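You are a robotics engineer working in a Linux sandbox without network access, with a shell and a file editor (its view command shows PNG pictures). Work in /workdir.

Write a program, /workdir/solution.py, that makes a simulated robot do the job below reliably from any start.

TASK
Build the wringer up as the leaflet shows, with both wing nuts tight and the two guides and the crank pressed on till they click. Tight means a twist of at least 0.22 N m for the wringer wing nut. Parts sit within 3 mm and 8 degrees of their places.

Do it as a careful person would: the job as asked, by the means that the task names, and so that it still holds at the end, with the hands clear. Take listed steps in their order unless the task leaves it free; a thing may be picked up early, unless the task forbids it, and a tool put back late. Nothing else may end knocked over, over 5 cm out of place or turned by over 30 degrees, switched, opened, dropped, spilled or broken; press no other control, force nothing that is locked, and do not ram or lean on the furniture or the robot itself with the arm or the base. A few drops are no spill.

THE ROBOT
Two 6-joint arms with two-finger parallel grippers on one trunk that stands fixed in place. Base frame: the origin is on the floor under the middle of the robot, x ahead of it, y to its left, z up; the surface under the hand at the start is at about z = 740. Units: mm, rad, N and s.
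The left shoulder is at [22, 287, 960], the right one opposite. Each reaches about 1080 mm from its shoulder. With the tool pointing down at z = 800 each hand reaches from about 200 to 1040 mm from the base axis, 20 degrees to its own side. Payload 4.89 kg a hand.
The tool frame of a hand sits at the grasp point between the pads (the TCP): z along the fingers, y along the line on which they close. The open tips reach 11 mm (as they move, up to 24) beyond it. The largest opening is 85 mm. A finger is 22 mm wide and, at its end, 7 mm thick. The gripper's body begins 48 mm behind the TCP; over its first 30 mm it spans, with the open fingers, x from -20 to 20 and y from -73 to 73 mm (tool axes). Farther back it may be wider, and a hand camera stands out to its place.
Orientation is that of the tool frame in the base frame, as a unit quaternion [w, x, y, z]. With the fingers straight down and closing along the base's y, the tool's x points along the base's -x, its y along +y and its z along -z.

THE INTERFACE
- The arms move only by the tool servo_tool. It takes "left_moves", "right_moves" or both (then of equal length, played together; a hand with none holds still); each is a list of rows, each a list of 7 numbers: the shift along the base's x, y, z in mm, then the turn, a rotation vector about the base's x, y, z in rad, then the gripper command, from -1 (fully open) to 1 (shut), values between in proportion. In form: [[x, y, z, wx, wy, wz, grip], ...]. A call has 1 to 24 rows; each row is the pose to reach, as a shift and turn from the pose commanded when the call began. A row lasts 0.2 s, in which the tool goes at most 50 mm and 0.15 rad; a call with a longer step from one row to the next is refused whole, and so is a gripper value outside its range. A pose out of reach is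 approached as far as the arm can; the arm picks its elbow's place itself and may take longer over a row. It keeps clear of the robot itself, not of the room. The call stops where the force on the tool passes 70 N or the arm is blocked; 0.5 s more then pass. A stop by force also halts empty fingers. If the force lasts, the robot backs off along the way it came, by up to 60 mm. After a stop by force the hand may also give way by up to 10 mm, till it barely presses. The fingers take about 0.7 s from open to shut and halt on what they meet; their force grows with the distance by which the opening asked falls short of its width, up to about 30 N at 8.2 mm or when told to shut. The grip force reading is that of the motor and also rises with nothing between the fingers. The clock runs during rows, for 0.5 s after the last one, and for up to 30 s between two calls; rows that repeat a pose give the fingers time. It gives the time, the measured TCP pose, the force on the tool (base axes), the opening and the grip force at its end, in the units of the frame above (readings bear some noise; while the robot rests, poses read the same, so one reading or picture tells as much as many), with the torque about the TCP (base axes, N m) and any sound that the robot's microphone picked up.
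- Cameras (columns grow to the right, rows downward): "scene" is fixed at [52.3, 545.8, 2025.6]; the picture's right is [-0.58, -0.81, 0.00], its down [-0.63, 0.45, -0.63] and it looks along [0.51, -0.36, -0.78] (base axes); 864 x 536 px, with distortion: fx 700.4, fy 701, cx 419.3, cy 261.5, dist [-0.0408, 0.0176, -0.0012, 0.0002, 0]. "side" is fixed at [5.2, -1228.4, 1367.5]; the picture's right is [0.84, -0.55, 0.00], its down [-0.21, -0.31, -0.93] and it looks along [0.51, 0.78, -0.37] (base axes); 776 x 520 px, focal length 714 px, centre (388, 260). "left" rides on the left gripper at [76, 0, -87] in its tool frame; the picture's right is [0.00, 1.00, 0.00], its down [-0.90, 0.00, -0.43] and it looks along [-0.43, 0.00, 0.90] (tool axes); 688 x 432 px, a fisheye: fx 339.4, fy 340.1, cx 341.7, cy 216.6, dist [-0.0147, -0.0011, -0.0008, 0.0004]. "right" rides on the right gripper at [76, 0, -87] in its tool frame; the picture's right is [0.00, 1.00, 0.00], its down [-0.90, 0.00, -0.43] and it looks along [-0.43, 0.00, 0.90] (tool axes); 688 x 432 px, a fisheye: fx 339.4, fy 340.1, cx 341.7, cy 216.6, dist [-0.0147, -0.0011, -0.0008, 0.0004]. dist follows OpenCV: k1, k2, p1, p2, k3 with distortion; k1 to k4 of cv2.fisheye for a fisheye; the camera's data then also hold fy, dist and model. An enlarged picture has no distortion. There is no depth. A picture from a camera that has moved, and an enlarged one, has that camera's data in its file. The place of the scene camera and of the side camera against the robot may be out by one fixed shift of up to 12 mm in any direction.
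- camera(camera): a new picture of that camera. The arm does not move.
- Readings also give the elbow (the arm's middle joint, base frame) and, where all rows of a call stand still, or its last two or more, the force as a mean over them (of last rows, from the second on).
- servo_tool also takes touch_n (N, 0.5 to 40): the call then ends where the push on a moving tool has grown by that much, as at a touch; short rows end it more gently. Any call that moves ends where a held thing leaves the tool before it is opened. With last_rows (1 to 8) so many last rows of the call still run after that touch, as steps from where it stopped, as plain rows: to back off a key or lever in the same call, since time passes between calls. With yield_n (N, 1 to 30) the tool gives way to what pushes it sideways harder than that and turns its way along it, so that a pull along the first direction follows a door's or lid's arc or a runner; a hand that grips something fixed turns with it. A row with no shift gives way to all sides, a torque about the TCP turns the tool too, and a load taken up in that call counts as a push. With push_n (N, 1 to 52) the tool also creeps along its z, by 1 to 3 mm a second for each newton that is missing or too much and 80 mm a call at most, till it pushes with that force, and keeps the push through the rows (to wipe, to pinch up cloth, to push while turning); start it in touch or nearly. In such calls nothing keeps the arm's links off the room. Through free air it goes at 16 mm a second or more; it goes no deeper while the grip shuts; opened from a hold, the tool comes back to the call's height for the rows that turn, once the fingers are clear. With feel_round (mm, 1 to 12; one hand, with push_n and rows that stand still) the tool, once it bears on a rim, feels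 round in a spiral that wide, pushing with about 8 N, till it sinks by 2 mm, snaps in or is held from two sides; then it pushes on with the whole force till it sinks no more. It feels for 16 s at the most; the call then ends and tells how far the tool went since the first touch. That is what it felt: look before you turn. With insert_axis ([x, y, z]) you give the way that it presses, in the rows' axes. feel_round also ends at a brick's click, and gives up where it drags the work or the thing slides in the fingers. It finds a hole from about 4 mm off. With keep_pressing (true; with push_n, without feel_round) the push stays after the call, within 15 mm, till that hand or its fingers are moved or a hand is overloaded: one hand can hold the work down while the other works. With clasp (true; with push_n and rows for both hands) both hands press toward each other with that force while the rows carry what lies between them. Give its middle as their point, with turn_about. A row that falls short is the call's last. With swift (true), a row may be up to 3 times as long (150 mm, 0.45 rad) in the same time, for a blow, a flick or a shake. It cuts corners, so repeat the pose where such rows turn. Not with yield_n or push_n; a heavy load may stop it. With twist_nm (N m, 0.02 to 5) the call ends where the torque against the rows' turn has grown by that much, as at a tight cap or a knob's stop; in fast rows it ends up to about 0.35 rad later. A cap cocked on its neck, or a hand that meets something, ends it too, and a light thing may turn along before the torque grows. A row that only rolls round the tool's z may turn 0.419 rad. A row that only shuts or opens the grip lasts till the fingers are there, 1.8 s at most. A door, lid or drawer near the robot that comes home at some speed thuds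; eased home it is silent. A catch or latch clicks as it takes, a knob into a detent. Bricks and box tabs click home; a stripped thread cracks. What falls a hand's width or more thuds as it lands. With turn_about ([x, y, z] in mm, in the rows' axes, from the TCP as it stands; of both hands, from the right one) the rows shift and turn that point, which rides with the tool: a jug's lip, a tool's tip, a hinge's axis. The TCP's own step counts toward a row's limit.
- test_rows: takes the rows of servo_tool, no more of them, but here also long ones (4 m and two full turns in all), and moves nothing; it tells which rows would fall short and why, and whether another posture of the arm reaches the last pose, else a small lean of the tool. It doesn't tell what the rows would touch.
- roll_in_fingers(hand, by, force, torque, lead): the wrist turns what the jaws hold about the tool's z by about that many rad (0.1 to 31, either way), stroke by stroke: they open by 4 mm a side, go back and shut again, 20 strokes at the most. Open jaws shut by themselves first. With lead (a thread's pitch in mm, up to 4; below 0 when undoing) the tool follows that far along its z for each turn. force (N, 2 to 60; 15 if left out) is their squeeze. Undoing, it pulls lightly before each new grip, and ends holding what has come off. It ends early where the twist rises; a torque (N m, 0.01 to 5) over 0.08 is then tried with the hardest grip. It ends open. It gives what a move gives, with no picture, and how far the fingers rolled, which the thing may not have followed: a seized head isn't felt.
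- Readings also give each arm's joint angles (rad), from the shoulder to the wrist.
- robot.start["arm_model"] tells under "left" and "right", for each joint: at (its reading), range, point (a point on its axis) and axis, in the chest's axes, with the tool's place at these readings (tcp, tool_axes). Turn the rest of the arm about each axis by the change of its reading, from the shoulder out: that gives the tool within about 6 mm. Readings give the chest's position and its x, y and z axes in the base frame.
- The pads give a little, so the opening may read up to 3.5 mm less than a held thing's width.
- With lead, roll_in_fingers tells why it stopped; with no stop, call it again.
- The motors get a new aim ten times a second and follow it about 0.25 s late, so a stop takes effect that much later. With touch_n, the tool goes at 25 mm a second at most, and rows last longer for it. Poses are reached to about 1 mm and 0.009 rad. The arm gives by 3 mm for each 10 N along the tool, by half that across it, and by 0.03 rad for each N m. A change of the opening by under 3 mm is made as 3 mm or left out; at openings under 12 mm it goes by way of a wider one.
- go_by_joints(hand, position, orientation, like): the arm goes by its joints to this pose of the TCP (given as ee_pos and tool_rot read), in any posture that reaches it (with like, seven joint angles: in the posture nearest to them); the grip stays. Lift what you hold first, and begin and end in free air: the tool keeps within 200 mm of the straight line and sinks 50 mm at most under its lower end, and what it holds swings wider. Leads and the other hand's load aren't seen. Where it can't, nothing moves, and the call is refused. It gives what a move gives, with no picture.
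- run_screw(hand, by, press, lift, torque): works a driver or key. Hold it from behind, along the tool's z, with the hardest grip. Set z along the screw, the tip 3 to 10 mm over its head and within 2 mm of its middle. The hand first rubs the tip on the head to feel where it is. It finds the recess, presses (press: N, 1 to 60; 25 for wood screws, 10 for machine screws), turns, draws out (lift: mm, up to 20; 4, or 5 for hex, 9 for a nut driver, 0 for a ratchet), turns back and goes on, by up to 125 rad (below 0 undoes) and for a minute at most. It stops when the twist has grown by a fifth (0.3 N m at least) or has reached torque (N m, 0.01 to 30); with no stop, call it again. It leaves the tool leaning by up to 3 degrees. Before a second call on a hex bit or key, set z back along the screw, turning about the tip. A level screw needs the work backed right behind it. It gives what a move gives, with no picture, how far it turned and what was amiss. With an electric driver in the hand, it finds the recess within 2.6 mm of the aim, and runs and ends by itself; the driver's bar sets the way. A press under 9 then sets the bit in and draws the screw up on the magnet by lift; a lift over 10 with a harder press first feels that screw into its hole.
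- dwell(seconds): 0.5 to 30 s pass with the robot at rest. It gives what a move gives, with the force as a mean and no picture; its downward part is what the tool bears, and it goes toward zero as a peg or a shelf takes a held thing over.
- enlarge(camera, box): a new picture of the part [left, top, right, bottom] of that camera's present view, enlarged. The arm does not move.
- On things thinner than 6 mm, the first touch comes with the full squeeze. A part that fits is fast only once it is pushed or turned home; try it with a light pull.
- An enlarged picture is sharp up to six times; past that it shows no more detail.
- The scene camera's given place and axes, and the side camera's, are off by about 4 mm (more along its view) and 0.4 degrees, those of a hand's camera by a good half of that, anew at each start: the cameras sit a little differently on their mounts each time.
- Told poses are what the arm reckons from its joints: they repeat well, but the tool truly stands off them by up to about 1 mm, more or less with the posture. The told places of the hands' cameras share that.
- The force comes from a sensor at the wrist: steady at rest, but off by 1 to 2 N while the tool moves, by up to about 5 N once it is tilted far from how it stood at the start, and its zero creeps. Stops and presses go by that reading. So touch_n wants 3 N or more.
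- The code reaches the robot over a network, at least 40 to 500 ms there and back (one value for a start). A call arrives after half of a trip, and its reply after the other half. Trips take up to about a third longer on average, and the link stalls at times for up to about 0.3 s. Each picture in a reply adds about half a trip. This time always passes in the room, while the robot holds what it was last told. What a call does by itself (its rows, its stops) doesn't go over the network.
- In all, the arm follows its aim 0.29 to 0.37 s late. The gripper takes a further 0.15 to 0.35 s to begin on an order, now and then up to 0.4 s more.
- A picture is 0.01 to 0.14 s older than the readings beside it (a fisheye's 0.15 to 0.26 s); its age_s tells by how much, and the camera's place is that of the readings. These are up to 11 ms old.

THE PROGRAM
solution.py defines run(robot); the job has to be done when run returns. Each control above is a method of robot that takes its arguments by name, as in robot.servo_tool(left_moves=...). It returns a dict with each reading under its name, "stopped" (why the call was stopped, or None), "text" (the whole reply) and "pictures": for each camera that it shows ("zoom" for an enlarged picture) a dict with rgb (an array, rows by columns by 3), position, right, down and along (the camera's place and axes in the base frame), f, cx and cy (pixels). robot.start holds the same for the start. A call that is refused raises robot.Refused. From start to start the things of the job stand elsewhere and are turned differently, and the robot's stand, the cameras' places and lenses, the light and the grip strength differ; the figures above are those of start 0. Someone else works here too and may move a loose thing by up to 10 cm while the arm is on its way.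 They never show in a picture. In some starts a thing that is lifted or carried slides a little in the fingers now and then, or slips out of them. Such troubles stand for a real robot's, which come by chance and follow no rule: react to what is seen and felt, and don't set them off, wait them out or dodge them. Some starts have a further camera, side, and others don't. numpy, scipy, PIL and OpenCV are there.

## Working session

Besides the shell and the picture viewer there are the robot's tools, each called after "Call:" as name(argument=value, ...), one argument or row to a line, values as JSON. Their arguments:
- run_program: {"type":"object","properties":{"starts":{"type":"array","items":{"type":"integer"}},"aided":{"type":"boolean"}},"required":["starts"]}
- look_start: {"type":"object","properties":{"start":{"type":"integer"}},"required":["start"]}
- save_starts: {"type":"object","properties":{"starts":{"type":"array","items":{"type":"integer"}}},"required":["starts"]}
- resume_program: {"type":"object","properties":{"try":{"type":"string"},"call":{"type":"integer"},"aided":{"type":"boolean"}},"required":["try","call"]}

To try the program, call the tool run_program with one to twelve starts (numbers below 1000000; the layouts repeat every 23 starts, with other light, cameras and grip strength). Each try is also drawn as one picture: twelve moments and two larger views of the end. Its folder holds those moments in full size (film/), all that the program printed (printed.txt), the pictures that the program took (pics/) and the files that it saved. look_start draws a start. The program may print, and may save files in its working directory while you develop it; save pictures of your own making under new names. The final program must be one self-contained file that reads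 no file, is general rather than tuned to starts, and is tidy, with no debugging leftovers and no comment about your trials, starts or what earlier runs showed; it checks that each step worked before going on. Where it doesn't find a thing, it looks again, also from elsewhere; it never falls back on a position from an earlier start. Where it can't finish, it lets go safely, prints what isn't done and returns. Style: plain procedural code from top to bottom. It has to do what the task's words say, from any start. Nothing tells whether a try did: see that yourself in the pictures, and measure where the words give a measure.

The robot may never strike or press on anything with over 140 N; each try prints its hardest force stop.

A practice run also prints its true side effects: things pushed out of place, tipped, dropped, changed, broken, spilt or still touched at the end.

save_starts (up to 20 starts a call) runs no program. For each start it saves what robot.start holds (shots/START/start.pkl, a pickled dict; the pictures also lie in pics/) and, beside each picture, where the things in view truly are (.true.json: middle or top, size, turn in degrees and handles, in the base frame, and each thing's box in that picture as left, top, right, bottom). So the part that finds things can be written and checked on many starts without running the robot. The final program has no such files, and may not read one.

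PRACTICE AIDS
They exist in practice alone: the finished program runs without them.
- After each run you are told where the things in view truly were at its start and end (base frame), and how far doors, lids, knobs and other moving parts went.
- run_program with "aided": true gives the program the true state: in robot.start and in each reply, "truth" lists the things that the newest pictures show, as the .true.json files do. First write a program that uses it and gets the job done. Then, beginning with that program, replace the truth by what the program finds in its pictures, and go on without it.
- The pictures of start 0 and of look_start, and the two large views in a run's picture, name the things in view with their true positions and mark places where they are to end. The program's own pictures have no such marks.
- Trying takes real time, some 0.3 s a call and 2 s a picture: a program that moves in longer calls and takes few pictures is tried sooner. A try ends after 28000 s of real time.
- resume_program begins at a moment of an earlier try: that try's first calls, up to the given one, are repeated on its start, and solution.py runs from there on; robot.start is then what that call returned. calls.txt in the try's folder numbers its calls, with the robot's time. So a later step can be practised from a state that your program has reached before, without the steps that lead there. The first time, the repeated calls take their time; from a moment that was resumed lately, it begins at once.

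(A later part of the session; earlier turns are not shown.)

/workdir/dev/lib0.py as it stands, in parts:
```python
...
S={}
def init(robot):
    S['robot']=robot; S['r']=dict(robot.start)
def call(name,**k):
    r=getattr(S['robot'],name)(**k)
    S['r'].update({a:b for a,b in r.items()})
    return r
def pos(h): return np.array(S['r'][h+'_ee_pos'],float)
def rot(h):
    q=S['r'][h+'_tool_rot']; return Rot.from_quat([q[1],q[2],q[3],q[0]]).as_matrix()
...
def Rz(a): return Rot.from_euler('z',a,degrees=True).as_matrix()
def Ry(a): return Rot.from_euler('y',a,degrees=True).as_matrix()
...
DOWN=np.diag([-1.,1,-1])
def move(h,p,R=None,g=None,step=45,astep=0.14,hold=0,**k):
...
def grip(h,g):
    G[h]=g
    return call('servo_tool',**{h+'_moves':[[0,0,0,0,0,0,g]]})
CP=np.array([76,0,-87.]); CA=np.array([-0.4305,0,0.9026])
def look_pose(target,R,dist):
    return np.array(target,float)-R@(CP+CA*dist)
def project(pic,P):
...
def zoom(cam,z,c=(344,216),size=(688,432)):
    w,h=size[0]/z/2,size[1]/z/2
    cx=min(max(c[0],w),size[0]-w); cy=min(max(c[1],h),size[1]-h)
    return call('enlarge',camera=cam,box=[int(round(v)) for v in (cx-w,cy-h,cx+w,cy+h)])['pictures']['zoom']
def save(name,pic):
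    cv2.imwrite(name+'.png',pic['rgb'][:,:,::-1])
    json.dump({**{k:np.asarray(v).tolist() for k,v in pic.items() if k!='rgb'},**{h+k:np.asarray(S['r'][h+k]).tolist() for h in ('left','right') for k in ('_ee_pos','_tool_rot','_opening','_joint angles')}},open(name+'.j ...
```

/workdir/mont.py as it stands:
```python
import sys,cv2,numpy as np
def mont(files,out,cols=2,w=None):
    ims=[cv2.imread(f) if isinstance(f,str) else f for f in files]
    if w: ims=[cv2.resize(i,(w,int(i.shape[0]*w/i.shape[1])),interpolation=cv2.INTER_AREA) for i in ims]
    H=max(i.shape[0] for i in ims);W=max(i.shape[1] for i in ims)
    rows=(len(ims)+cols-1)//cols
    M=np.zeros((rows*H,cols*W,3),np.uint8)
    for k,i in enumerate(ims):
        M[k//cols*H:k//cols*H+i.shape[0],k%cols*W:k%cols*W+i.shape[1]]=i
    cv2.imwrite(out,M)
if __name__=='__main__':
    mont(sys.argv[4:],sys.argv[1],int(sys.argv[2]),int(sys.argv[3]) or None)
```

View /workdir/pics/m1.png

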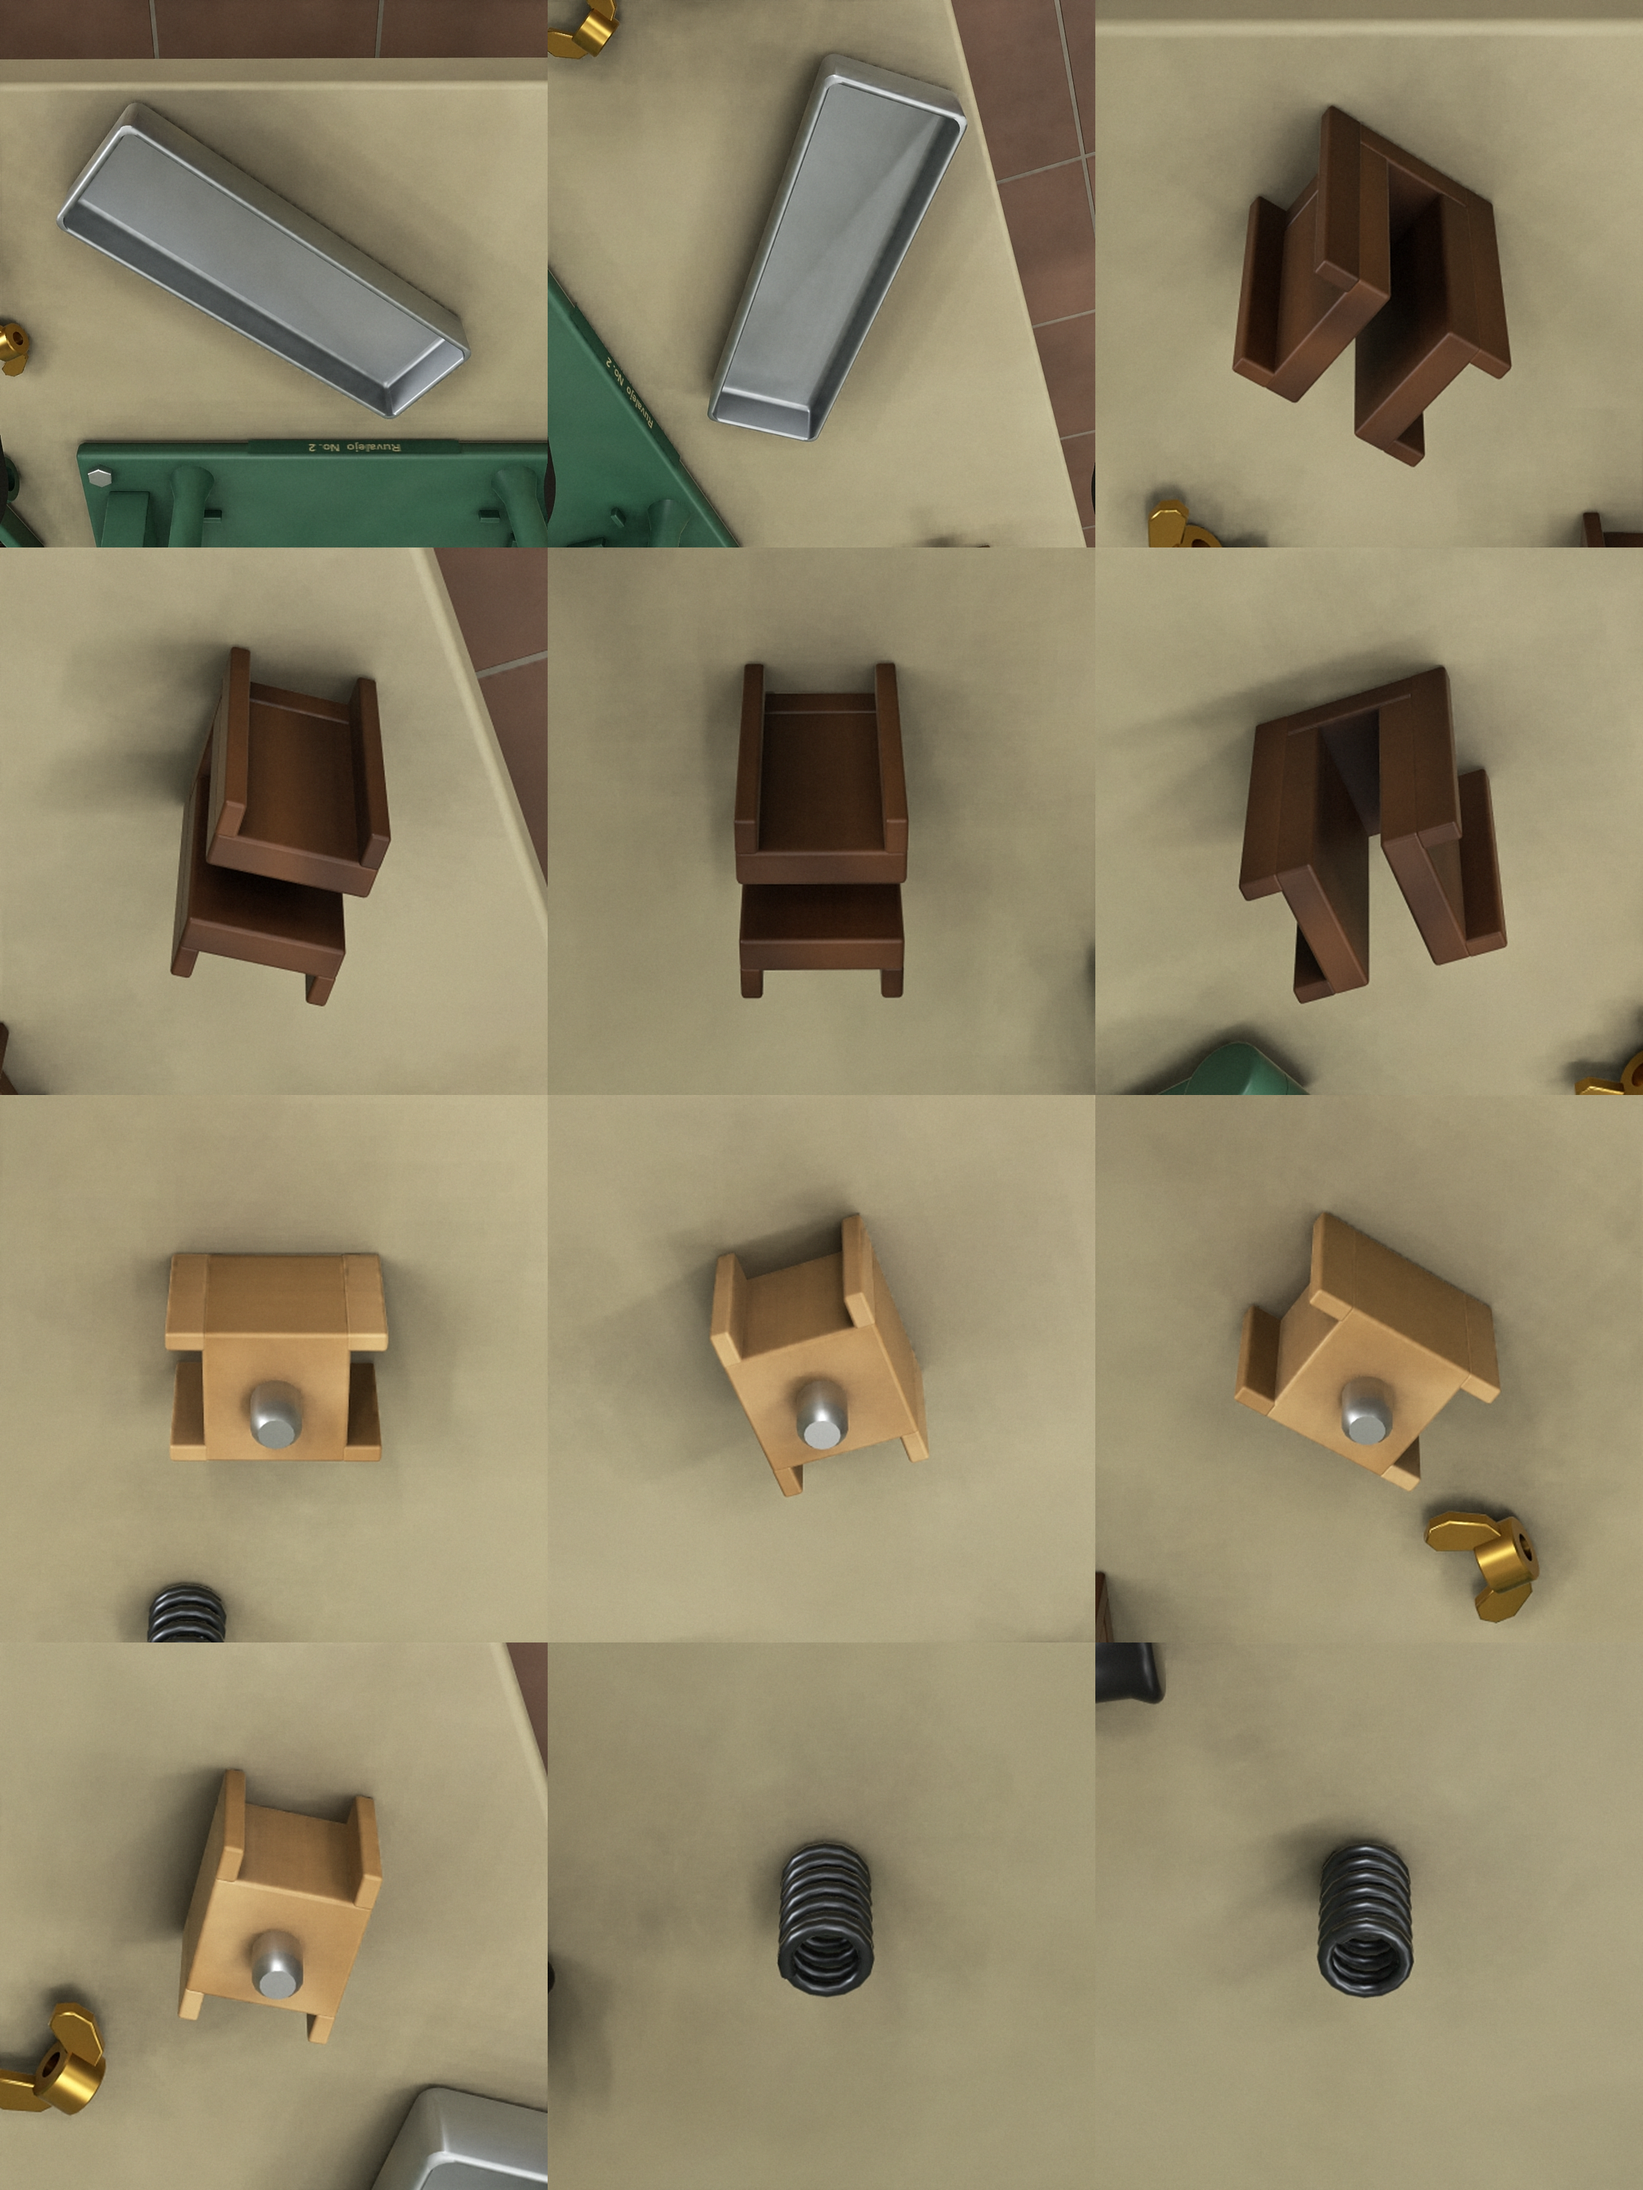

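View /workdir/pics/m2.png

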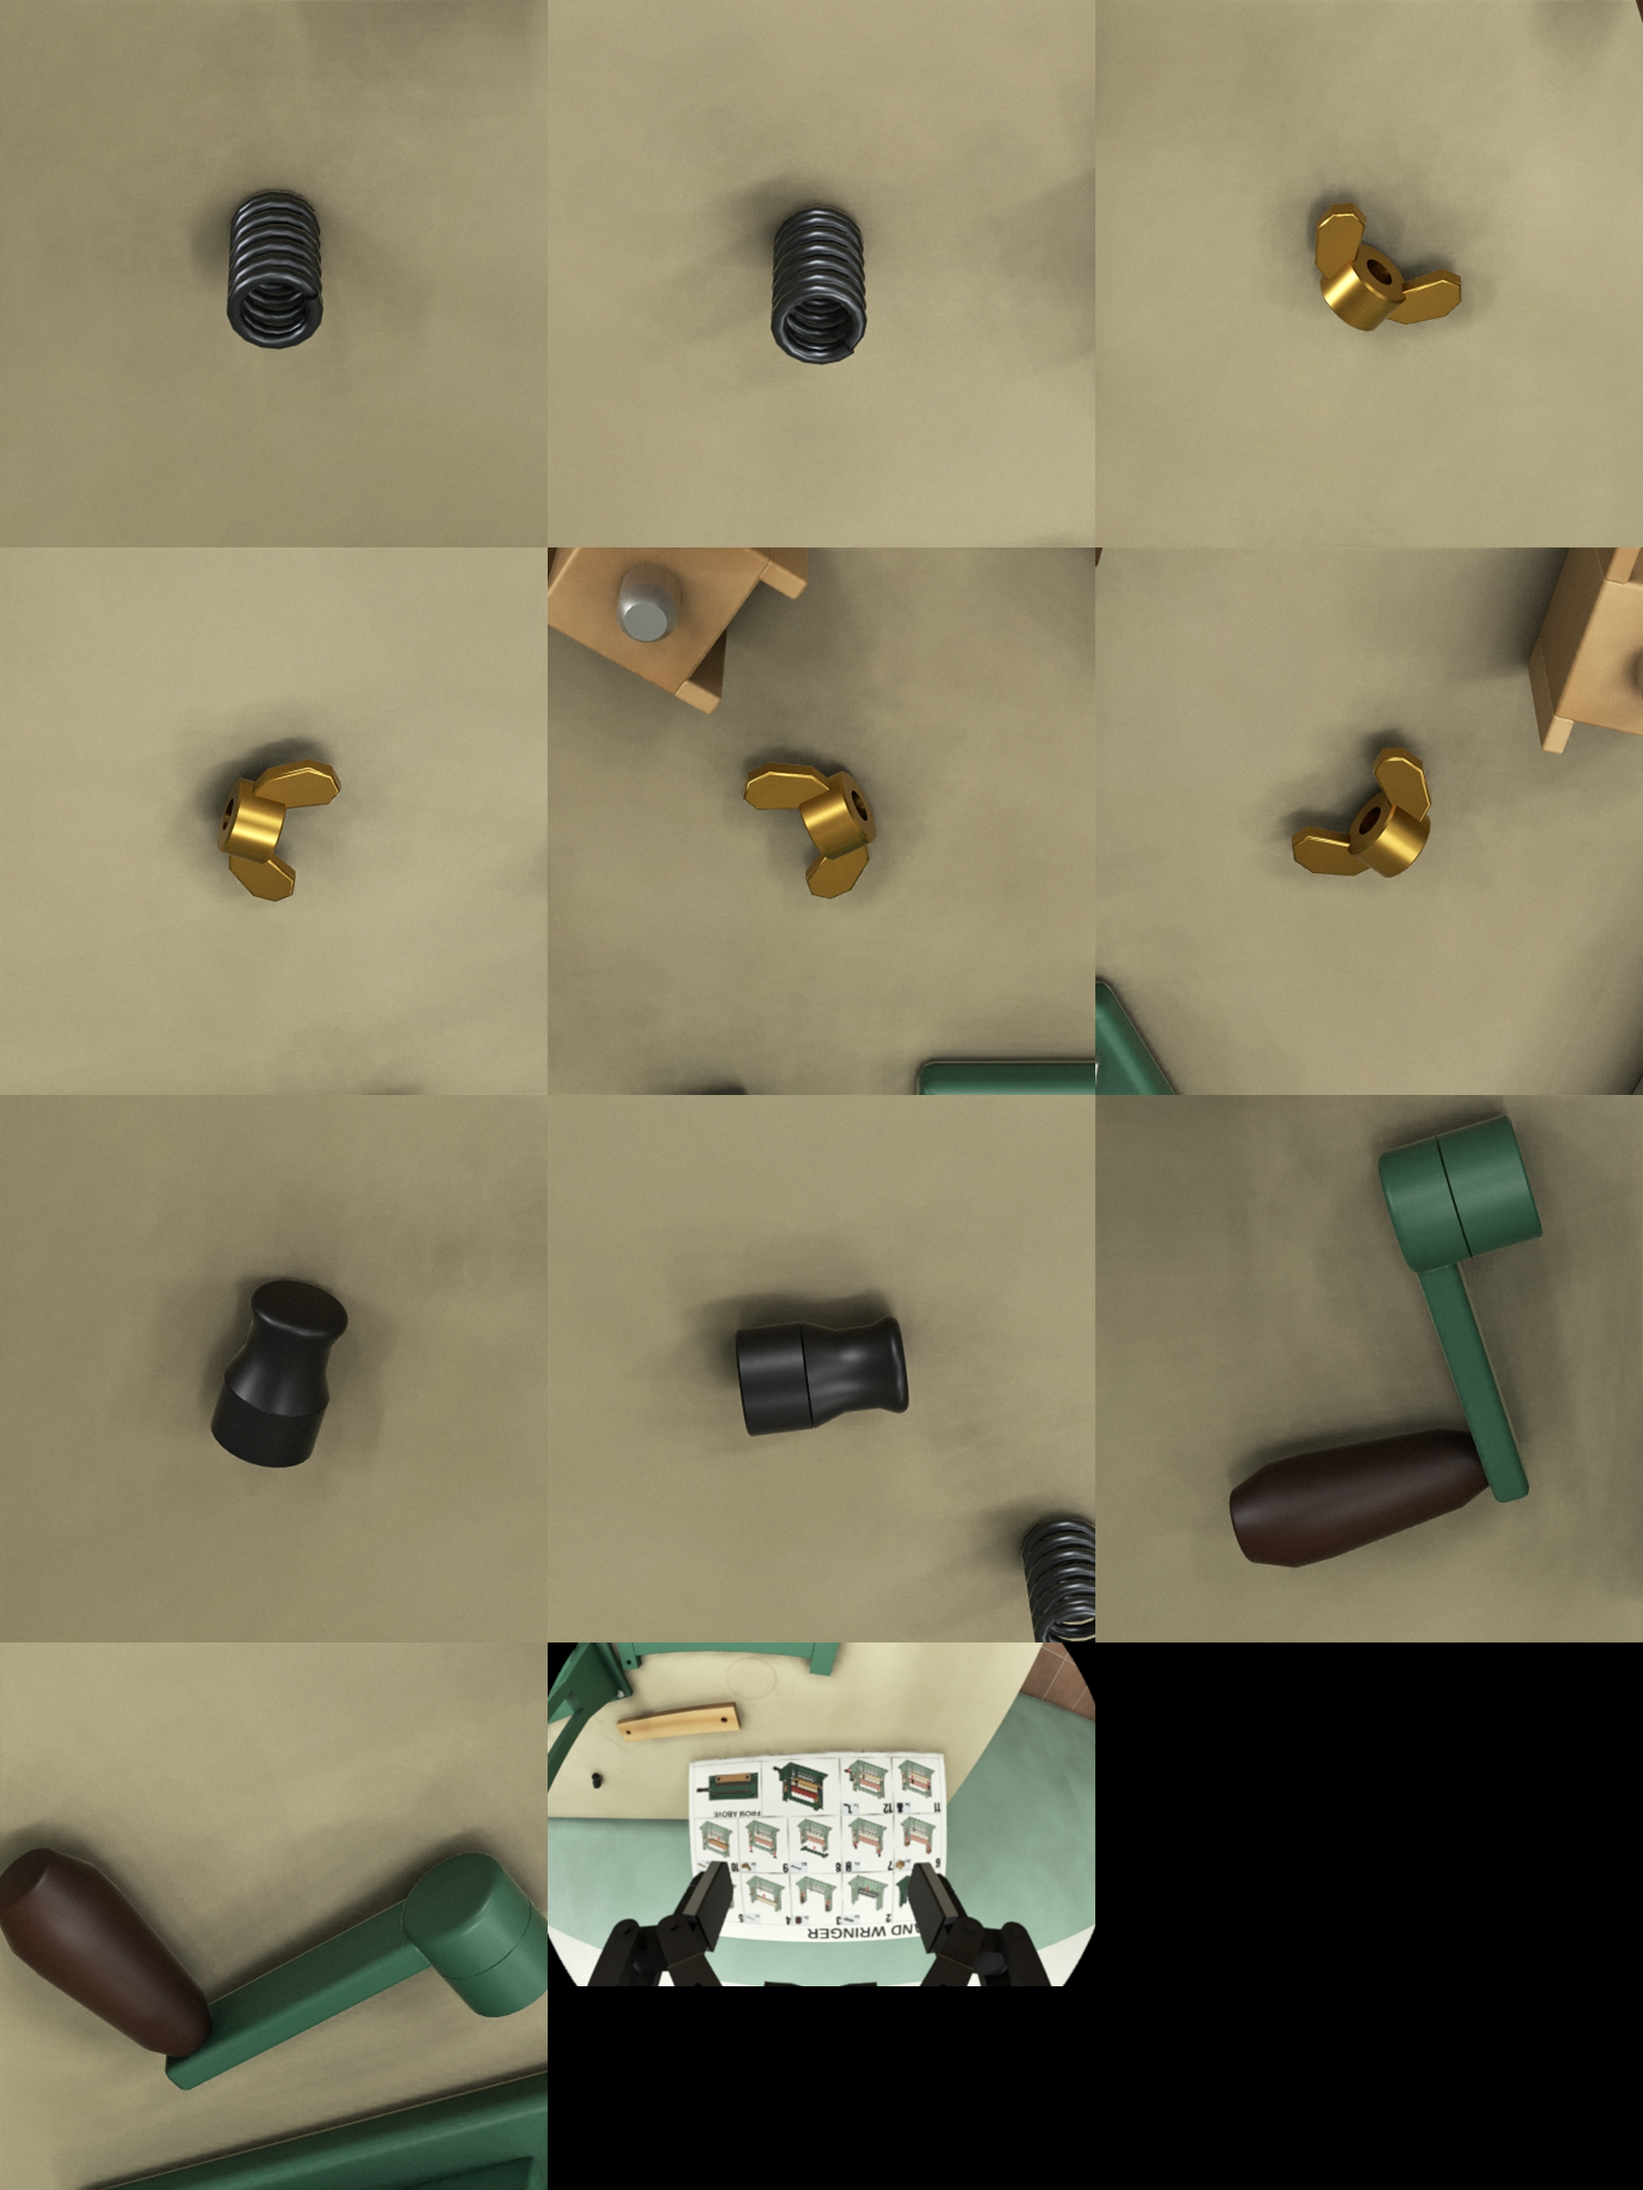

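```bash
cd /workdir/runs/003_start0; cat leaf.json; echo; cat leaf_2_1.json; echo; cat leaf_0_0.json; echo; cat p1_0.json; python3 - <<'E'
import cv2,sys
sys.path.insert(0,'/workdir')
from mont import mont
mont([cv2.imread(f'leaf_{i}_{j}.png')[::-1,::-1] for j in (2,1) for i in (3,2,1)],'/workdir/pics/m1.png',3)
E
```

```text
{"position": [748.2, 300.2, 1026.8], "right": [-0.0046, 1.0, 0.007], "down": [0.4885, -0.0039, 0.8725], "along": [0.8725, 0.0075, -0.4885], "f": 339.4, "cx": 341.7, "cy": 216.6, "fy": 340.1, "dist": [-0.0147, -0.0011, -0.0008, 0.0004], "model": "fisheye", "age_s": 0.171, "left_ee_pos": [860.2, 300.2, 1000.3], "left_tool_rot": [0.302, -0.001, 0.953, 0.003], "left_opening": 85.1, "left_joint angles": [-0.019, 0.564, 0.0, 1.478, 2.656, 1.567, -0.016], "right_ee_pos": [594.8, -427.9, 1121.3], "right_tool_rot": [0.001, -0.001, 1.0, 0.0], "right_opening": 85.1, "right_joint angles": [-0.267, 0.061, 0.0, 1.564, 1.627, 1.571, -0.269]}
{"position": [748.1, 300.1, 1026.7], "right": [-0.0048, 1.0, 0.0071], "down": [0.4883, -0.0039, 0.8726], "along": [0.8726, 0.0077, -0.4883], "f": 1633.0, "cx": 301.1, "cy": 526.6, "age_s": 0.172, "left_ee_pos": [860.2, 300.2, 1000.3], "left_tool_rot": [0.302, -0.001, 0.953, 0.003], "left_opening": 85.1, "left_joint angles": [-0.019, 0.564, 0.0, 1.478, 2.656, 1.567, -0.016], "right_ee_pos": [594.8, -427.9, 1121.3], "right_tool_rot": [0.001, -0.001, 1.0, 0.0], "right_opening": 85.1, "right_joint angles": [-0.267, 0.061, 0.0, 1.564, 1.627, 1.571, -0.269]}
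{"position": [748.1, 300.1, 1026.7], "right": [-0.0049, 1.0, 0.0071], "down": [0.4883, -0.0039, 0.8727], "along": [0.8727, 0.0077, -0.4883], "f": 1076.9, "cx": 1029.0, "cy": 768.4, "age_s": 0.196, "left_ee_pos": [860.2, 300.2, 1000.3], "left_tool_rot": [0.302, -0.001, 0.953, 0.003], "left_opening": 85.1, "left_joint angles": [-0.019, 0.564, 0.0, 1.478, 2.656, 1.567, -0.016], "right_ee_pos": [594.8, -427.9, 1121.3], "right_tool_rot": [0.001, -0.001, 1.0, 0.0], "right_opening": 85.1, "right_joint angles": [-0.267, 0.061, 0.0, 1.564, 1.627, 1.571, -0.269]}
{"position": [431.1, -442.3, 1036.5], "right": [0.0027, 1.0, 0.001], "down": [0.8148, -0.0028, 0.5797], "along": [0.5796, -0.0008, -0.8148], "f": 2020.9, "cx": 329.4, "cy": 347.4, "age_s": 0.225, "left_ee_pos": [600.5, 399.8, 1100.1], "left_tool_rot": [0.003, -0.001, 1.0, 0.0], "left_opening": 85.1, "left_joint angles": [-0.213, 0.079, 0.0, 1.6, 1.682, 1.569, -0.211], "right_ee_pos": [520.7, -443.4, 964.0], "right_tool_rot": [0.087, 0.002, 0.996, 0.001], "right_opening": 85.1, "right_joint angles": [-0.38, -0.094, 0.0, 2.192, 2.258, 1.506, -0.372]}
```

View /workdir/pics/m1.png

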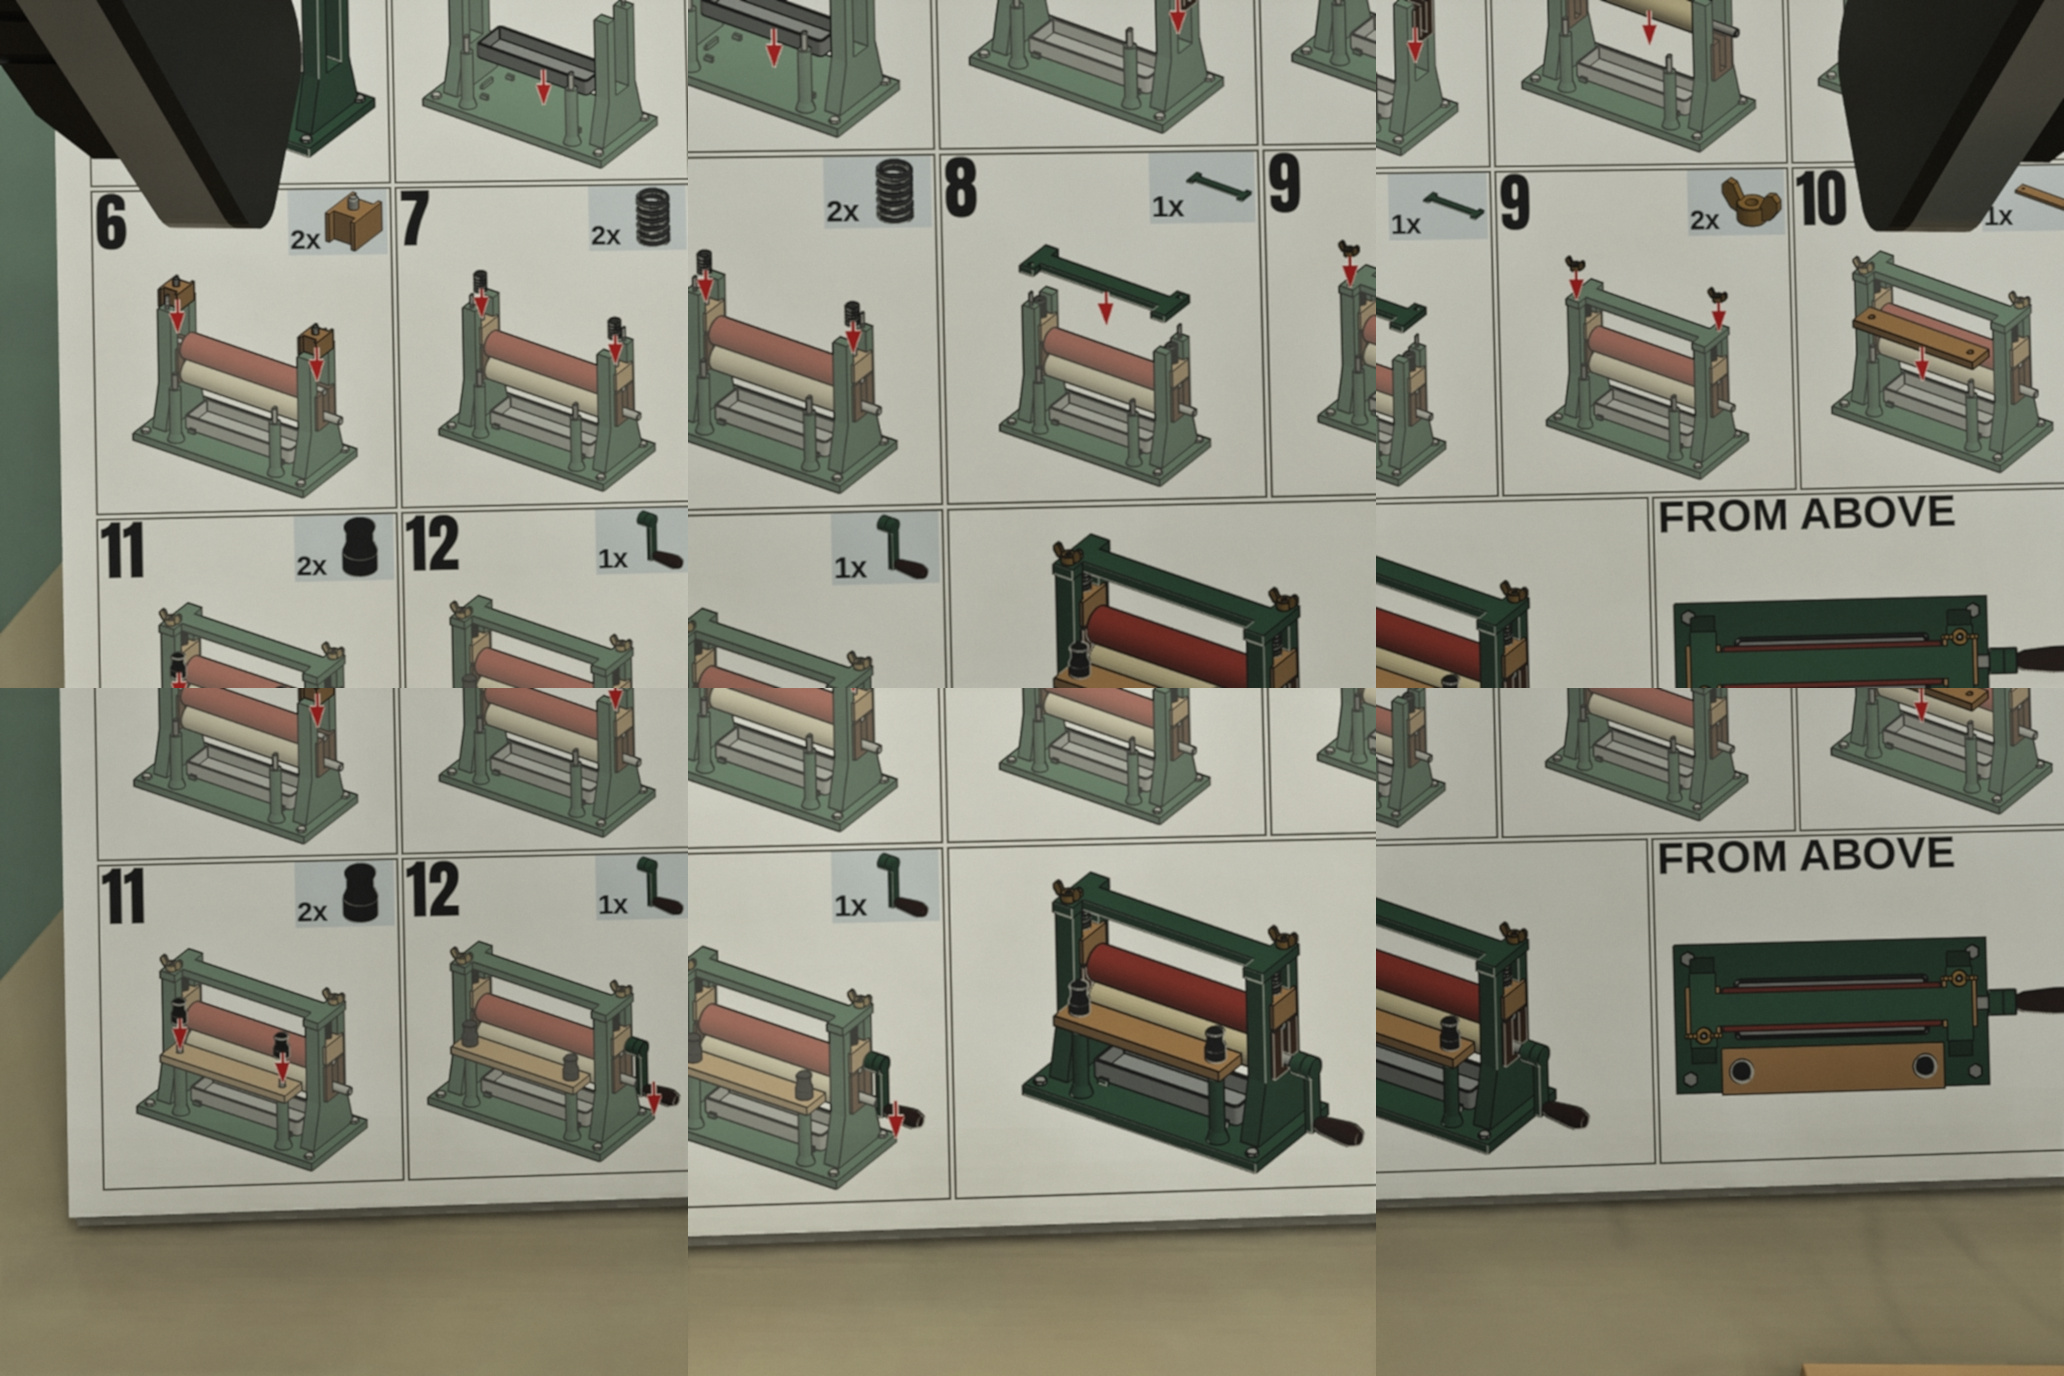

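```bash
cd /workdir; cat >> dev/lib0.py <<'E'
def zoomat(h,P,rad):
    R=rot(h); c=pos(h)+R@CP
    pic=dict(S['robot'].start['pictures'][h]); pic.update(position=c,right=R@[0,1,0],along=R@CA,down=np.cross(R@CA,R@[0,1,0]))
    u=project(pic,P)[0]; s=max(57,340*np.arctan(rad/np.linalg.norm(np.array(P)-c)))
    b=[max(0,u[0]-s),max(0,u[1]-s),min(688,u[0]+s),min(432,u[1]+s)]
    return call('enlarge',camera=h,box=[int(round(v)) for v in b])['pictures']['zoom']
E
cat > dev/e2.py <<'E'
def run(robot):
    init(robot)
    h='right'
    move('left',[560,450,1130],DOWN)
    F=np.array([860,-105,830.])
    k=0
    for yaw,tilt,d in ((0,5,400),(35,15,400),(80,15,400),(125,0,400),(-30,10,420),(20,35,400),(60,40,380),(90,-15,380)):
        R=Rz(yaw)@Ry(-tilt)@DOWN
        p=look_pose(F,R,d)
        move(h,p,R,hold=2); print(k,p,pos(h)-p)
        save(f'f{k}',zoomat(h,F,190))
        save(f'f{k}r',zoomat(h,F+[0,-115,50],95))
        save(f'f{k}l',zoomat(h,F+[0,115,50],95))
        k+=1
    move(h,[600,-400,1000],DOWN,hold=2)
    # motion accuracy
    p0=pos(h);R0=rot(h);c=np.zeros(6)
    for d in [[0]*6]*3+[[.3,0,0,0,0,0]]*5+[[-.3,0,0,0,0,0]]*5+[[0,.3,0,0,0,0]]*4+[[0,0,0,0,0,.002]]*5+[[0,0,0,0,0,-.002]]*5+[[0,0,-5,0,0,0]]*5+[[0,0,25,0,0,0],[0,0,-25,0,0,0]]*3:
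        c+=d
        r=call('servo_tool',right_moves=[list(d)+[-1]])
        print(r['time_s'],c*[1,1,1,1000,1000,1000],'err',pos(h)-p0-c[:3],(Rot.from_matrix(rot(h)@R0.T).as_rotvec()-c[3:])*1000,r['right_ft_force'])
    for i,g in enumerate((-1,-.5,0,.5,.8,1)):
        r=grip(h,g); print(g,r['right_opening'],r['right_grip_force'],r['time_s'])
        if i in (0,2,5):
            save(f'g{i}',call('enlarge',camera=h,box=[172,88,516,432])['pictures']['zoom'])
            u=project(robot.start['pictures']['side'],pos(h)+[0,0,70])[0]
            save(f'gs{i}',zoom('side',2.2,u,(776,520)))
    move(h,pos(h),Rz(-35)@DOWN); save('gs6',zoom('side',2.2,u,(776,520)))
    move(h,pos(h),Rz(55)@DOWN,g=0); save('gs7',zoom('side',2.2,u,(776,520)))
    print(call('test_rows',right_moves=[[300,0,-200,0,0,0,0],[400,0,-200,0,0,0,0],[500,0,-200,0,0,0,0]]))
    h='left'
    for n,P in (('rol',[695,220,766]),('yok',[855,189,746]),('boa',[973,87,746])):
        for k,(yaw,tilt) in enumerate(((0,-10),(-70,10),(-30,20))):
            R=Rz(yaw)@Ry(-tilt-(10 if n=='boa' else 0))@DOWN
            p=look_pose(P,R,430)
            move(h,p,R,hold=2); print(k,p,pos(h)-p)
            save(f'{n}{k}',zoomat(h,P,160 if n!='boa' else 120))
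            if n=='rol': save(f'{n}{k}e',zoomat(h,[690,100,766],60))
E
cat dev/lib0.py dev/e2.py > solution.py
```

```text
(no output)
```

Call:
run_program(
  starts=[0],
  aided=true,
)

```text
start 0: the program ran to its end; ended at 143 s after 110 calls; force stops 0; side effects: none; picture: runs/004_start0/film.png
truly, at the start (base frame, mm): drip trough middle [661.0, -141.0, 752.0], turned -128.0 degrees; forked axle block middle [623.0, -443.0, 768.0], turned -36.0 degrees; forked axle block middle [736.0, -375.0, 768.0], turned -90.0 degrees; cream driven roller middle [658.0, 216.0, 766.0], turned 180.0 degrees; red top roller middle [732.0, 230.0, 766.0], turned 0.0 degrees; pale pressure block middle [650.0, -588.0, 760.0], turned 0.0 degrees; pale pressure block middle [640.0, -296.0, 760.0], turned 146.0 degrees; steel coil spring middle [838.0, -505.0, 756.0], turned -66.0 degrees; steel coil spring middle [736.0, -609.0, 756.0], turned 119.0 degrees; green top yoke middle [855.0, 189.0, 746.0], turned -100.0 degrees; beech feed board middle [973.0, 87.0, 746.0], turned -90.0 degrees; wringer wing nut middle [721.0, -486.0, 748.0], turned -129.0 degrees; wringer wing nut middle [704.0, -268.0, 748.0], turned 29.0 degrees; black cloth guide middle [1088.0, -178.0, 751.0], turned 150.0 degrees; black cloth guide middle [871.0, -576.0, 751.0], turned 166.0 degrees; wringer crank middle [836.0, -311.0, 753.0], turned 17.0 degrees
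truly, at the end (base frame, mm): drip trough middle [661.0, -141.0, 752.0], turned -128.0 degrees; forked axle block middle [623.0, -443.0, 768.0], turned -36.0 degrees; forked axle block middle [736.0, -375.0, 768.0], turned -90.0 degrees; cream driven roller middle [658.0, 216.0, 766.0], turned 180.0 degrees; red top roller middle [732.0, 230.0, 766.0], turned 0.0 degrees; pale pressure block middle [650.0, -588.0, 760.0], turned 0.0 degrees; pale pressure block middle [640.0, -296.0, 760.0], turned 146.0 degrees; steel coil spring middle [838.0, -505.0, 756.0], turned -66.0 degrees; steel coil spring middle [736.0, -609.0, 756.0], turned 119.0 degrees; green top yoke middle [855.0, 189.0, 746.0], turned -100.0 degrees; beech feed board middle [973.0, 87.0, 746.0], turned -90.0 degrees; wringer wing nut middle [721.0, -486.0, 748.0], turned -129.0 degrees; wringer wing nut middle [704.0, -268.0, 748.0], turned 29.0 degrees; black cloth guide middle [1088.0, -178.0, 751.0], turned 150.0 degrees; black cloth guide middle [871.0, -576.0, 751.0], turned 166.0 degrees; wringer crank middle [836.0, -311.0, 753.0], turned 17.0 degrees
name': 'forked axle block', 'centre': [736.0, -375.0, 768.0], 'size': [32.0, 43.0, 57.0], 'yaw': -90.0, 'tilt': 0, 'foot_top_z': [740.0, 797.0]}, {'name': 'cream driven roller', 'centre': [658.0, 216.0, 766.0], 'size': [40.0, 40.0, 293.0], 'yaw': 180.0, 'tilt': 90, 'foot_top_z': [745.0, 787.0]}, {'name': 'red top roller', 'centre': [732.0, 230.0, 766.0], 'size': [40.0, 40.0, 266.0], 'yaw': 0.0, 'tilt': 90, 'foot_top_z': [745.0, 787.0]}, {'name': 'pale pressure block', 'centre': [650.0, -588.0, 760.0], 'size': [32.0, 43.0, 41.0], 'yaw': 0.0, 'tilt': 0, 'foot_top_z': [740.0, 781.0]}, {'name': 'pale pressure block', 'centre': [640.0, -296.0, 760.0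], 'size': [32.0, 43.0, 41.0], 'yaw': 146.0, 'tilt': 0, 'foot_top_z': [740.0, 781.0]}, {'name': 'steel coil spring', 'centre': [838.0, -505.0, 756.0], 'size': [19.0, 19.0, 32.0], 'yaw': -66.0, 'tilt': 0, 'foot_top_z': [740.0, 771.0]}, {'name': 'steel coil spring', 'centre': [736.0, -609.0, 756.0], 'size': [19.0, 19.0, 32.0], 'yaw': 119.0, 'tilt': 0, 'foot_top_z': [740.0, 771.0]}, {'name': 'green top yoke', 'centre': [855.0, 189.0, 746.0], 'size': [262.0, 68.0, 12.0], 'yaw': -100.0, 'tilt': 0, 'foot_top_z': [740.0, 752.0]}, {'name': 'beech feed board', 'centre': [973.0, 87.0, 746.0], 'size': [206.0, 42.0, 12.0], 'yaw': -90.0, 'tilt': 0, 'foot_top_z': [740.0, 752.0]}, {'name': 'wringer wing nut', 'centre': [721.0, -486.0, 748.0], 'size': [34.0, 16.0, 19.0], 'yaw': -129.0, 'tilt': 90, 'foot_top_z': [740.0, 756.0]}, {'name': 'wringer wing nut', 'centre': [704.0, -268.0, 748.0], 'size': [34.0, 16.0, 19.0], 'yaw': 29.0, 'tilt': 90, 'foot_top_z': [740.0, 756.0]}, {'name': 'black cloth guide', 'centre': [1088.0, -178.0, 751.0], 'size': [22.0, 22.0, 33.0], 'yaw': 150.0, 'tilt': 94, 'foot_top_z': [739.0, 763.0]}, {'name': 'black cloth guide', 'centre': [871.0, -576.0, 751.0], 'size': [22.0, 22.0, 33.0], 'yaw': 166.0, 'tilt': 94, 'foot_top_z': [739.0, 763.0]}, {'name': 'wringer crank', 'centre': [836.0, -311.0, 753.0], 'size': [90.0, 24.0, 80.0], 'yaw': 17.0, 'tilt': 86, 'foot_top_z': [734.0, 771.0]}], 'pictures': {}}
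0 [ 639.83  220.   1081.49] [-0.13 -0.7  -0.39]
1 [ 640.36  370.11 1043.6 ] [0.34 0.79 0.  ]
2 [ 517.01  322.76 1011.64] [-0.31 -0.16 -0.14]
0 [ 799.83  189.   1061.49] [0.27 0.   0.11]
1 [ 800.36  339.11 1023.6 ] [-0.06  0.09  0.3 ]
2 [677.01 291.76 991.64] [-0.01  0.04  0.06]
0 [ 863.88   87.   1047.12] [-6.18  5.2  -2.62]
1 [902.71 280.13 991.64] [-0.41  0.77  0.96]
2 [760.78 209.53 952.22] [ 0.32  0.07 -0.22]
```

```bash
cd /workdir/runs/004_start0; cut -c1-900 printed.txt | head -56; python3 ../../mont.py ../../pics/m1.png 3 600 f0.png f2.png f2r.png rol0e.png rol1e.png boa0.png gs6.png gs7.png g2.png
```

```text
0 [ 740.28 -105.   1094.61] [-0.28 -0.1  -1.01]
1 [ 725.78 -198.98 1069.8 ] [ 0.52 -0.52  1.  ]
2 [ 831.55 -266.36 1069.8 ] [-0.45  0.26 -0.8 ]
3 [ 915.18 -183.8  1104.04] [-35.28 -34.3  -14.54]
4 [ 726.68  -28.03 1099.45] [-0.58  0.03 -0.05]
5 [ 638.25 -185.71  999.3 ] [-0.25  0.01  0.4 ]
6 [ 744.18 -305.61  969.8 ] [ 0.32 -0.19 -0.1 ]
7 [ 860.   -123.35 1099.94] [-14.2  -21.75 -16.04]
44.3 [0. 0. 0. 0. 0. 0.] err [0.1 0.1 0. ] [ 0. -0.  2.] [0.1, 0.6, -0.2]
45.5 [0. 0. 0. 0. 0. 0.] err [0.1 0.1 0. ] [ 0. -0.  2.] [0.2, 0.4, -0.3]
46.7 [0. 0. 0. 0. 0. 0.] err [0.1 0.1 0. ] [ 0. -0.  2.] [0.3, 0.3, -0.2]
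48.0 [0.3 0.  0.  0.  0.  0. ] err [-0.2  0.1  0. ] [ 0. -0.  2.] [-0.1, 0.2, -0.2]
49.2 [0.6 0.  0.  0.  0.  0. ] err [ 0.3 -0.4 -0.1] [ 0. -0.  2.] [0.0, 0.9, -0.6]
50.4 [0.9 0.  0.  0.  0.  0. ] err [ 0.  -0.4 -0.1] [ 0. -0.  2.] [0.2, 0.7, -0.4]
51.6 [1.2 0.  0.  0.  0.  0. ] err [-0.3 -0.4 -0.1] [ 0. -0.  2.] [0.2, 1.0, -0.5]
52.9 [1.5 0.  0.  0.  0.  0. ] err [-0.1  0.4  0. ] [ 0. -0.  2.] [0.5, 0.5, -0.3]
54.1 [1.2 0.  0.  0.  0.  0. ] err [0.2 0.3 0. ] [ 0. -0.  2.] [0.4, 0.4, -0.6]
55.4 [0.9 0.  0.  0.  0.  0. ] err [0.5 0.3 0. ] [ 0. -0.  2.] [0.3, 0.4, -0.6]
56.6 [0.6 0.  0.  0.  0.  0. ] err [ 0.4 -0.4 -0.2] [ 0. -0.  2.] [0.1, 0.5, 0.0]
57.9 [0.3 0.  0.  0.  0.  0. ] err [ 0.7 -0.4 -0.2] [ 0. -0.  2.] [0.1, 0.5, -0.3]
59.1 [-0.  0.  0.  0.  0.  0.] err [ 0.3  0.1 -0.1] [ 0. -0.  2.] [-0.1, 0.9, 0.0]
60.4 [-0.   0.3  0.   0.   0.   0. ] err [ 0.3 -0.3 -0.1] [ 0. -0.  2.] [0.0, 0.9, 0.2]
61.6 [-0.   0.6  0.   0.   0.   0. ] err [ 0.3 -0.5 -0.1] [ 0. -0.  2.] [0.0, 0.5, 0.2]
62.8 [-0.   0.9  0.   0.   0.   0. ] err [ 0.3 -0.8 -0.1] [ 0. -0.  2.] [0.0, 0.7, 0.3]
64.0 [-0.   1.2  0.   0.   0.   0. ] err [ 0.7 -0.2  0.1] [ 0. -0.  2.] [0.2, 0.3, -0.1]
65.3 [-0.   1.2  0.   0.   0.   2. ] err [ 0.7 -0.2  0.1] [ 0. -0. -0.] [0.2, 0.4, 0.1]
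66.5 [-0.   1.2  0.   0.   0.   4. ] err [ 0.7 -0.2  0.1] [ 0. -0. -2.] [0.1, 0.4, -0.3]
67.7 [-0.   1.2  0.   0.   0.   6. ] err [ 0.8 -0.2  0.1] [ 0.01 -0.01  4.  ] [0.2, 0.7, -0.4]
68.9 [-0.   1.2  0.   0.   0.   8. ] err [ 0.7 -0.2  0.1] [ 0.01 -0.01  2.  ] [-0.1, 0.9, -0.3]
70.2 [-0.   1.2  0.   0.   0.  10. ] err [ 0.7 -0.2  0.1] [ 0.01 -0.01 -0.  ] [-0.2, 1.0, -0.4]
71.4 [-0.   1.2  0.   0.   0.   8. ] err [ 0.7 -0.2  0.1] [ 0.01 -0.01  2.  ] [-0.2, 0.7, -0.4]
72.7 [-0.   1.2  0.   0.   0.   6. ] err [ 0.8 -0.2  0.1] [ 0.01 -0.01  4.  ] [0.2, 0.7, -0.3]
73.8 [-0.   1.2  0.   0.   0.   4. ] err [ 0.7 -0.2  0.1] [ 0.01 -0.01  6.  ] [0.0, 0.9, -0.3]
75.1 [-0.   1.2  0.   0.   0.   2. ] err [ 0.8 -0.2  0.1] [ 0.  0. -2.] [0.3, 0.6, -0.2]
76.3 [-0.   1.2  0.   0.   0.   0. ] err [ 0.8 -0.2  0.1] [0. 0. 0.] [0.1, 0.4, -0.3]
77.7 [-0.   1.2 -5.   0.   0.   0. ] err [-0.1  0.4 -0.4] [0. 0. 0.] [0.7, 0.1, 0.1]
78.8 [ -0.    1.2 -10.    0.    0.    0. ] err [ 0.4  0.5 -0.4] [0. 0. 0.] [0.2, 0.5, 0.2]
80.1 [ -0.    1.2 -15.    0.    0.    0. ] err [ 0.3  0.3 -0.5] [0. 0. 0.] [0.1, 0.6, -0.3]
81.3 [ -0.    1.2 -20.    0.    0.    0. ] err [0.2 0.6 0.2] [0. 0. 0.] [0.4, 0.7, -0.3]
82.5 [ -0.    1.2 -25.    0.    0.    0. ] err [0.3 0.5 0.1] [0. 0. 0.] [-0.1, 0.7, 0.1]
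83.8 [-0.   1.2  0.   0.   0.   0. ] err [ 0.1  0.4 -0.2] [ 0. -2. -0.] [-0.4, 0.7, -0.3]
85.0 [ -0.    1.2 -25.    0.    0.    0. ] err [0.3 0.1 0.1] [0. 0. 0.] [0.2, 0.0, 0.3]
86.3 [-0.   1.2  0.   0.   0.   0. ] err [-0.1  0.2 -0.1] [ 0. -2. -0.] [-0.1, -0.1, -0.6]
87.5 [ -0.    1.2 -25.    0.    0.    0. ] err [ 0.2  0.2 -0.3] [0. 0. 0.] [0.2, 0.6, 0.0]
88.7 [-0.   1.2  0.   0.   0.   0. ] err [ 0.2  0.1 -0.3] [ 0. -2. -0.] [0.3, 0.6, -0.3]
89.9 [ -0.    1.2 -25.    0.    0.    0. ] err [0.3 0.3 0.1] [0. 0. 0.] [0.1, 0.6, -0.2]
-1 85.1 0.0 91.2
-0.5 64.4 0.0 93.9
0 42.4 0.0 95.5
0.5 21.3 0.1 98.3
0.8 8.4 0.0 99.9
1 0.0 24.3 101.4
{'stopped': None, 'text': 'right hand would fall short: row 2, 3 (row 2: joint 3 at its end (1 is at the shoulder); short by 14.0 mm and 0.0 rad; no clear posture reaches the last pose from here)', 'right hand would fall short': 'row 2, 3 (row 2: joint 3 at its end (1 is at the shoulder); short by 14.0 mm and 0.0 rad; no clear posture reaches the last pose from here)', 'truth': [{'name': 'drip trough', 'centre': [661.0, -141.0, 752.0], 'size': [180.0, 55.0, 24.0], 'yaw': -128.0, 'tilt': 0, 'foot_top_z': [740.0, 764.0]}, {'name': 'forked axle block', 'centre': [623.0, -443.0, 768.0], 'size': [32.0, 43.0, 57.0], 'yaw': -36.0, 'tilt': 0, 'foot_top_z': [740.0, 797.0]}, {'name': 'forked axle block', 'centre': [736.0, -375.0, 768.0], 'size': [32.0, 43.0, 57.0], 'yaw': -90.0, 'tilt': 0, 'foot_top_z': [740.0, 797.0]}, {'name': 'cream driven roller', 'centre': [658.0, 216.0, 766.0], 'size': [40.0
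0 [ 639.83  220.   1081.49] [-0.13 -0.7  -0.39]
1 [ 640.36  370.11 1043.6 ] [0.34 0.79 0.  ]
2 [ 517.01  322.76 1011.64] [-0.31 -0.16 -0.14]
```

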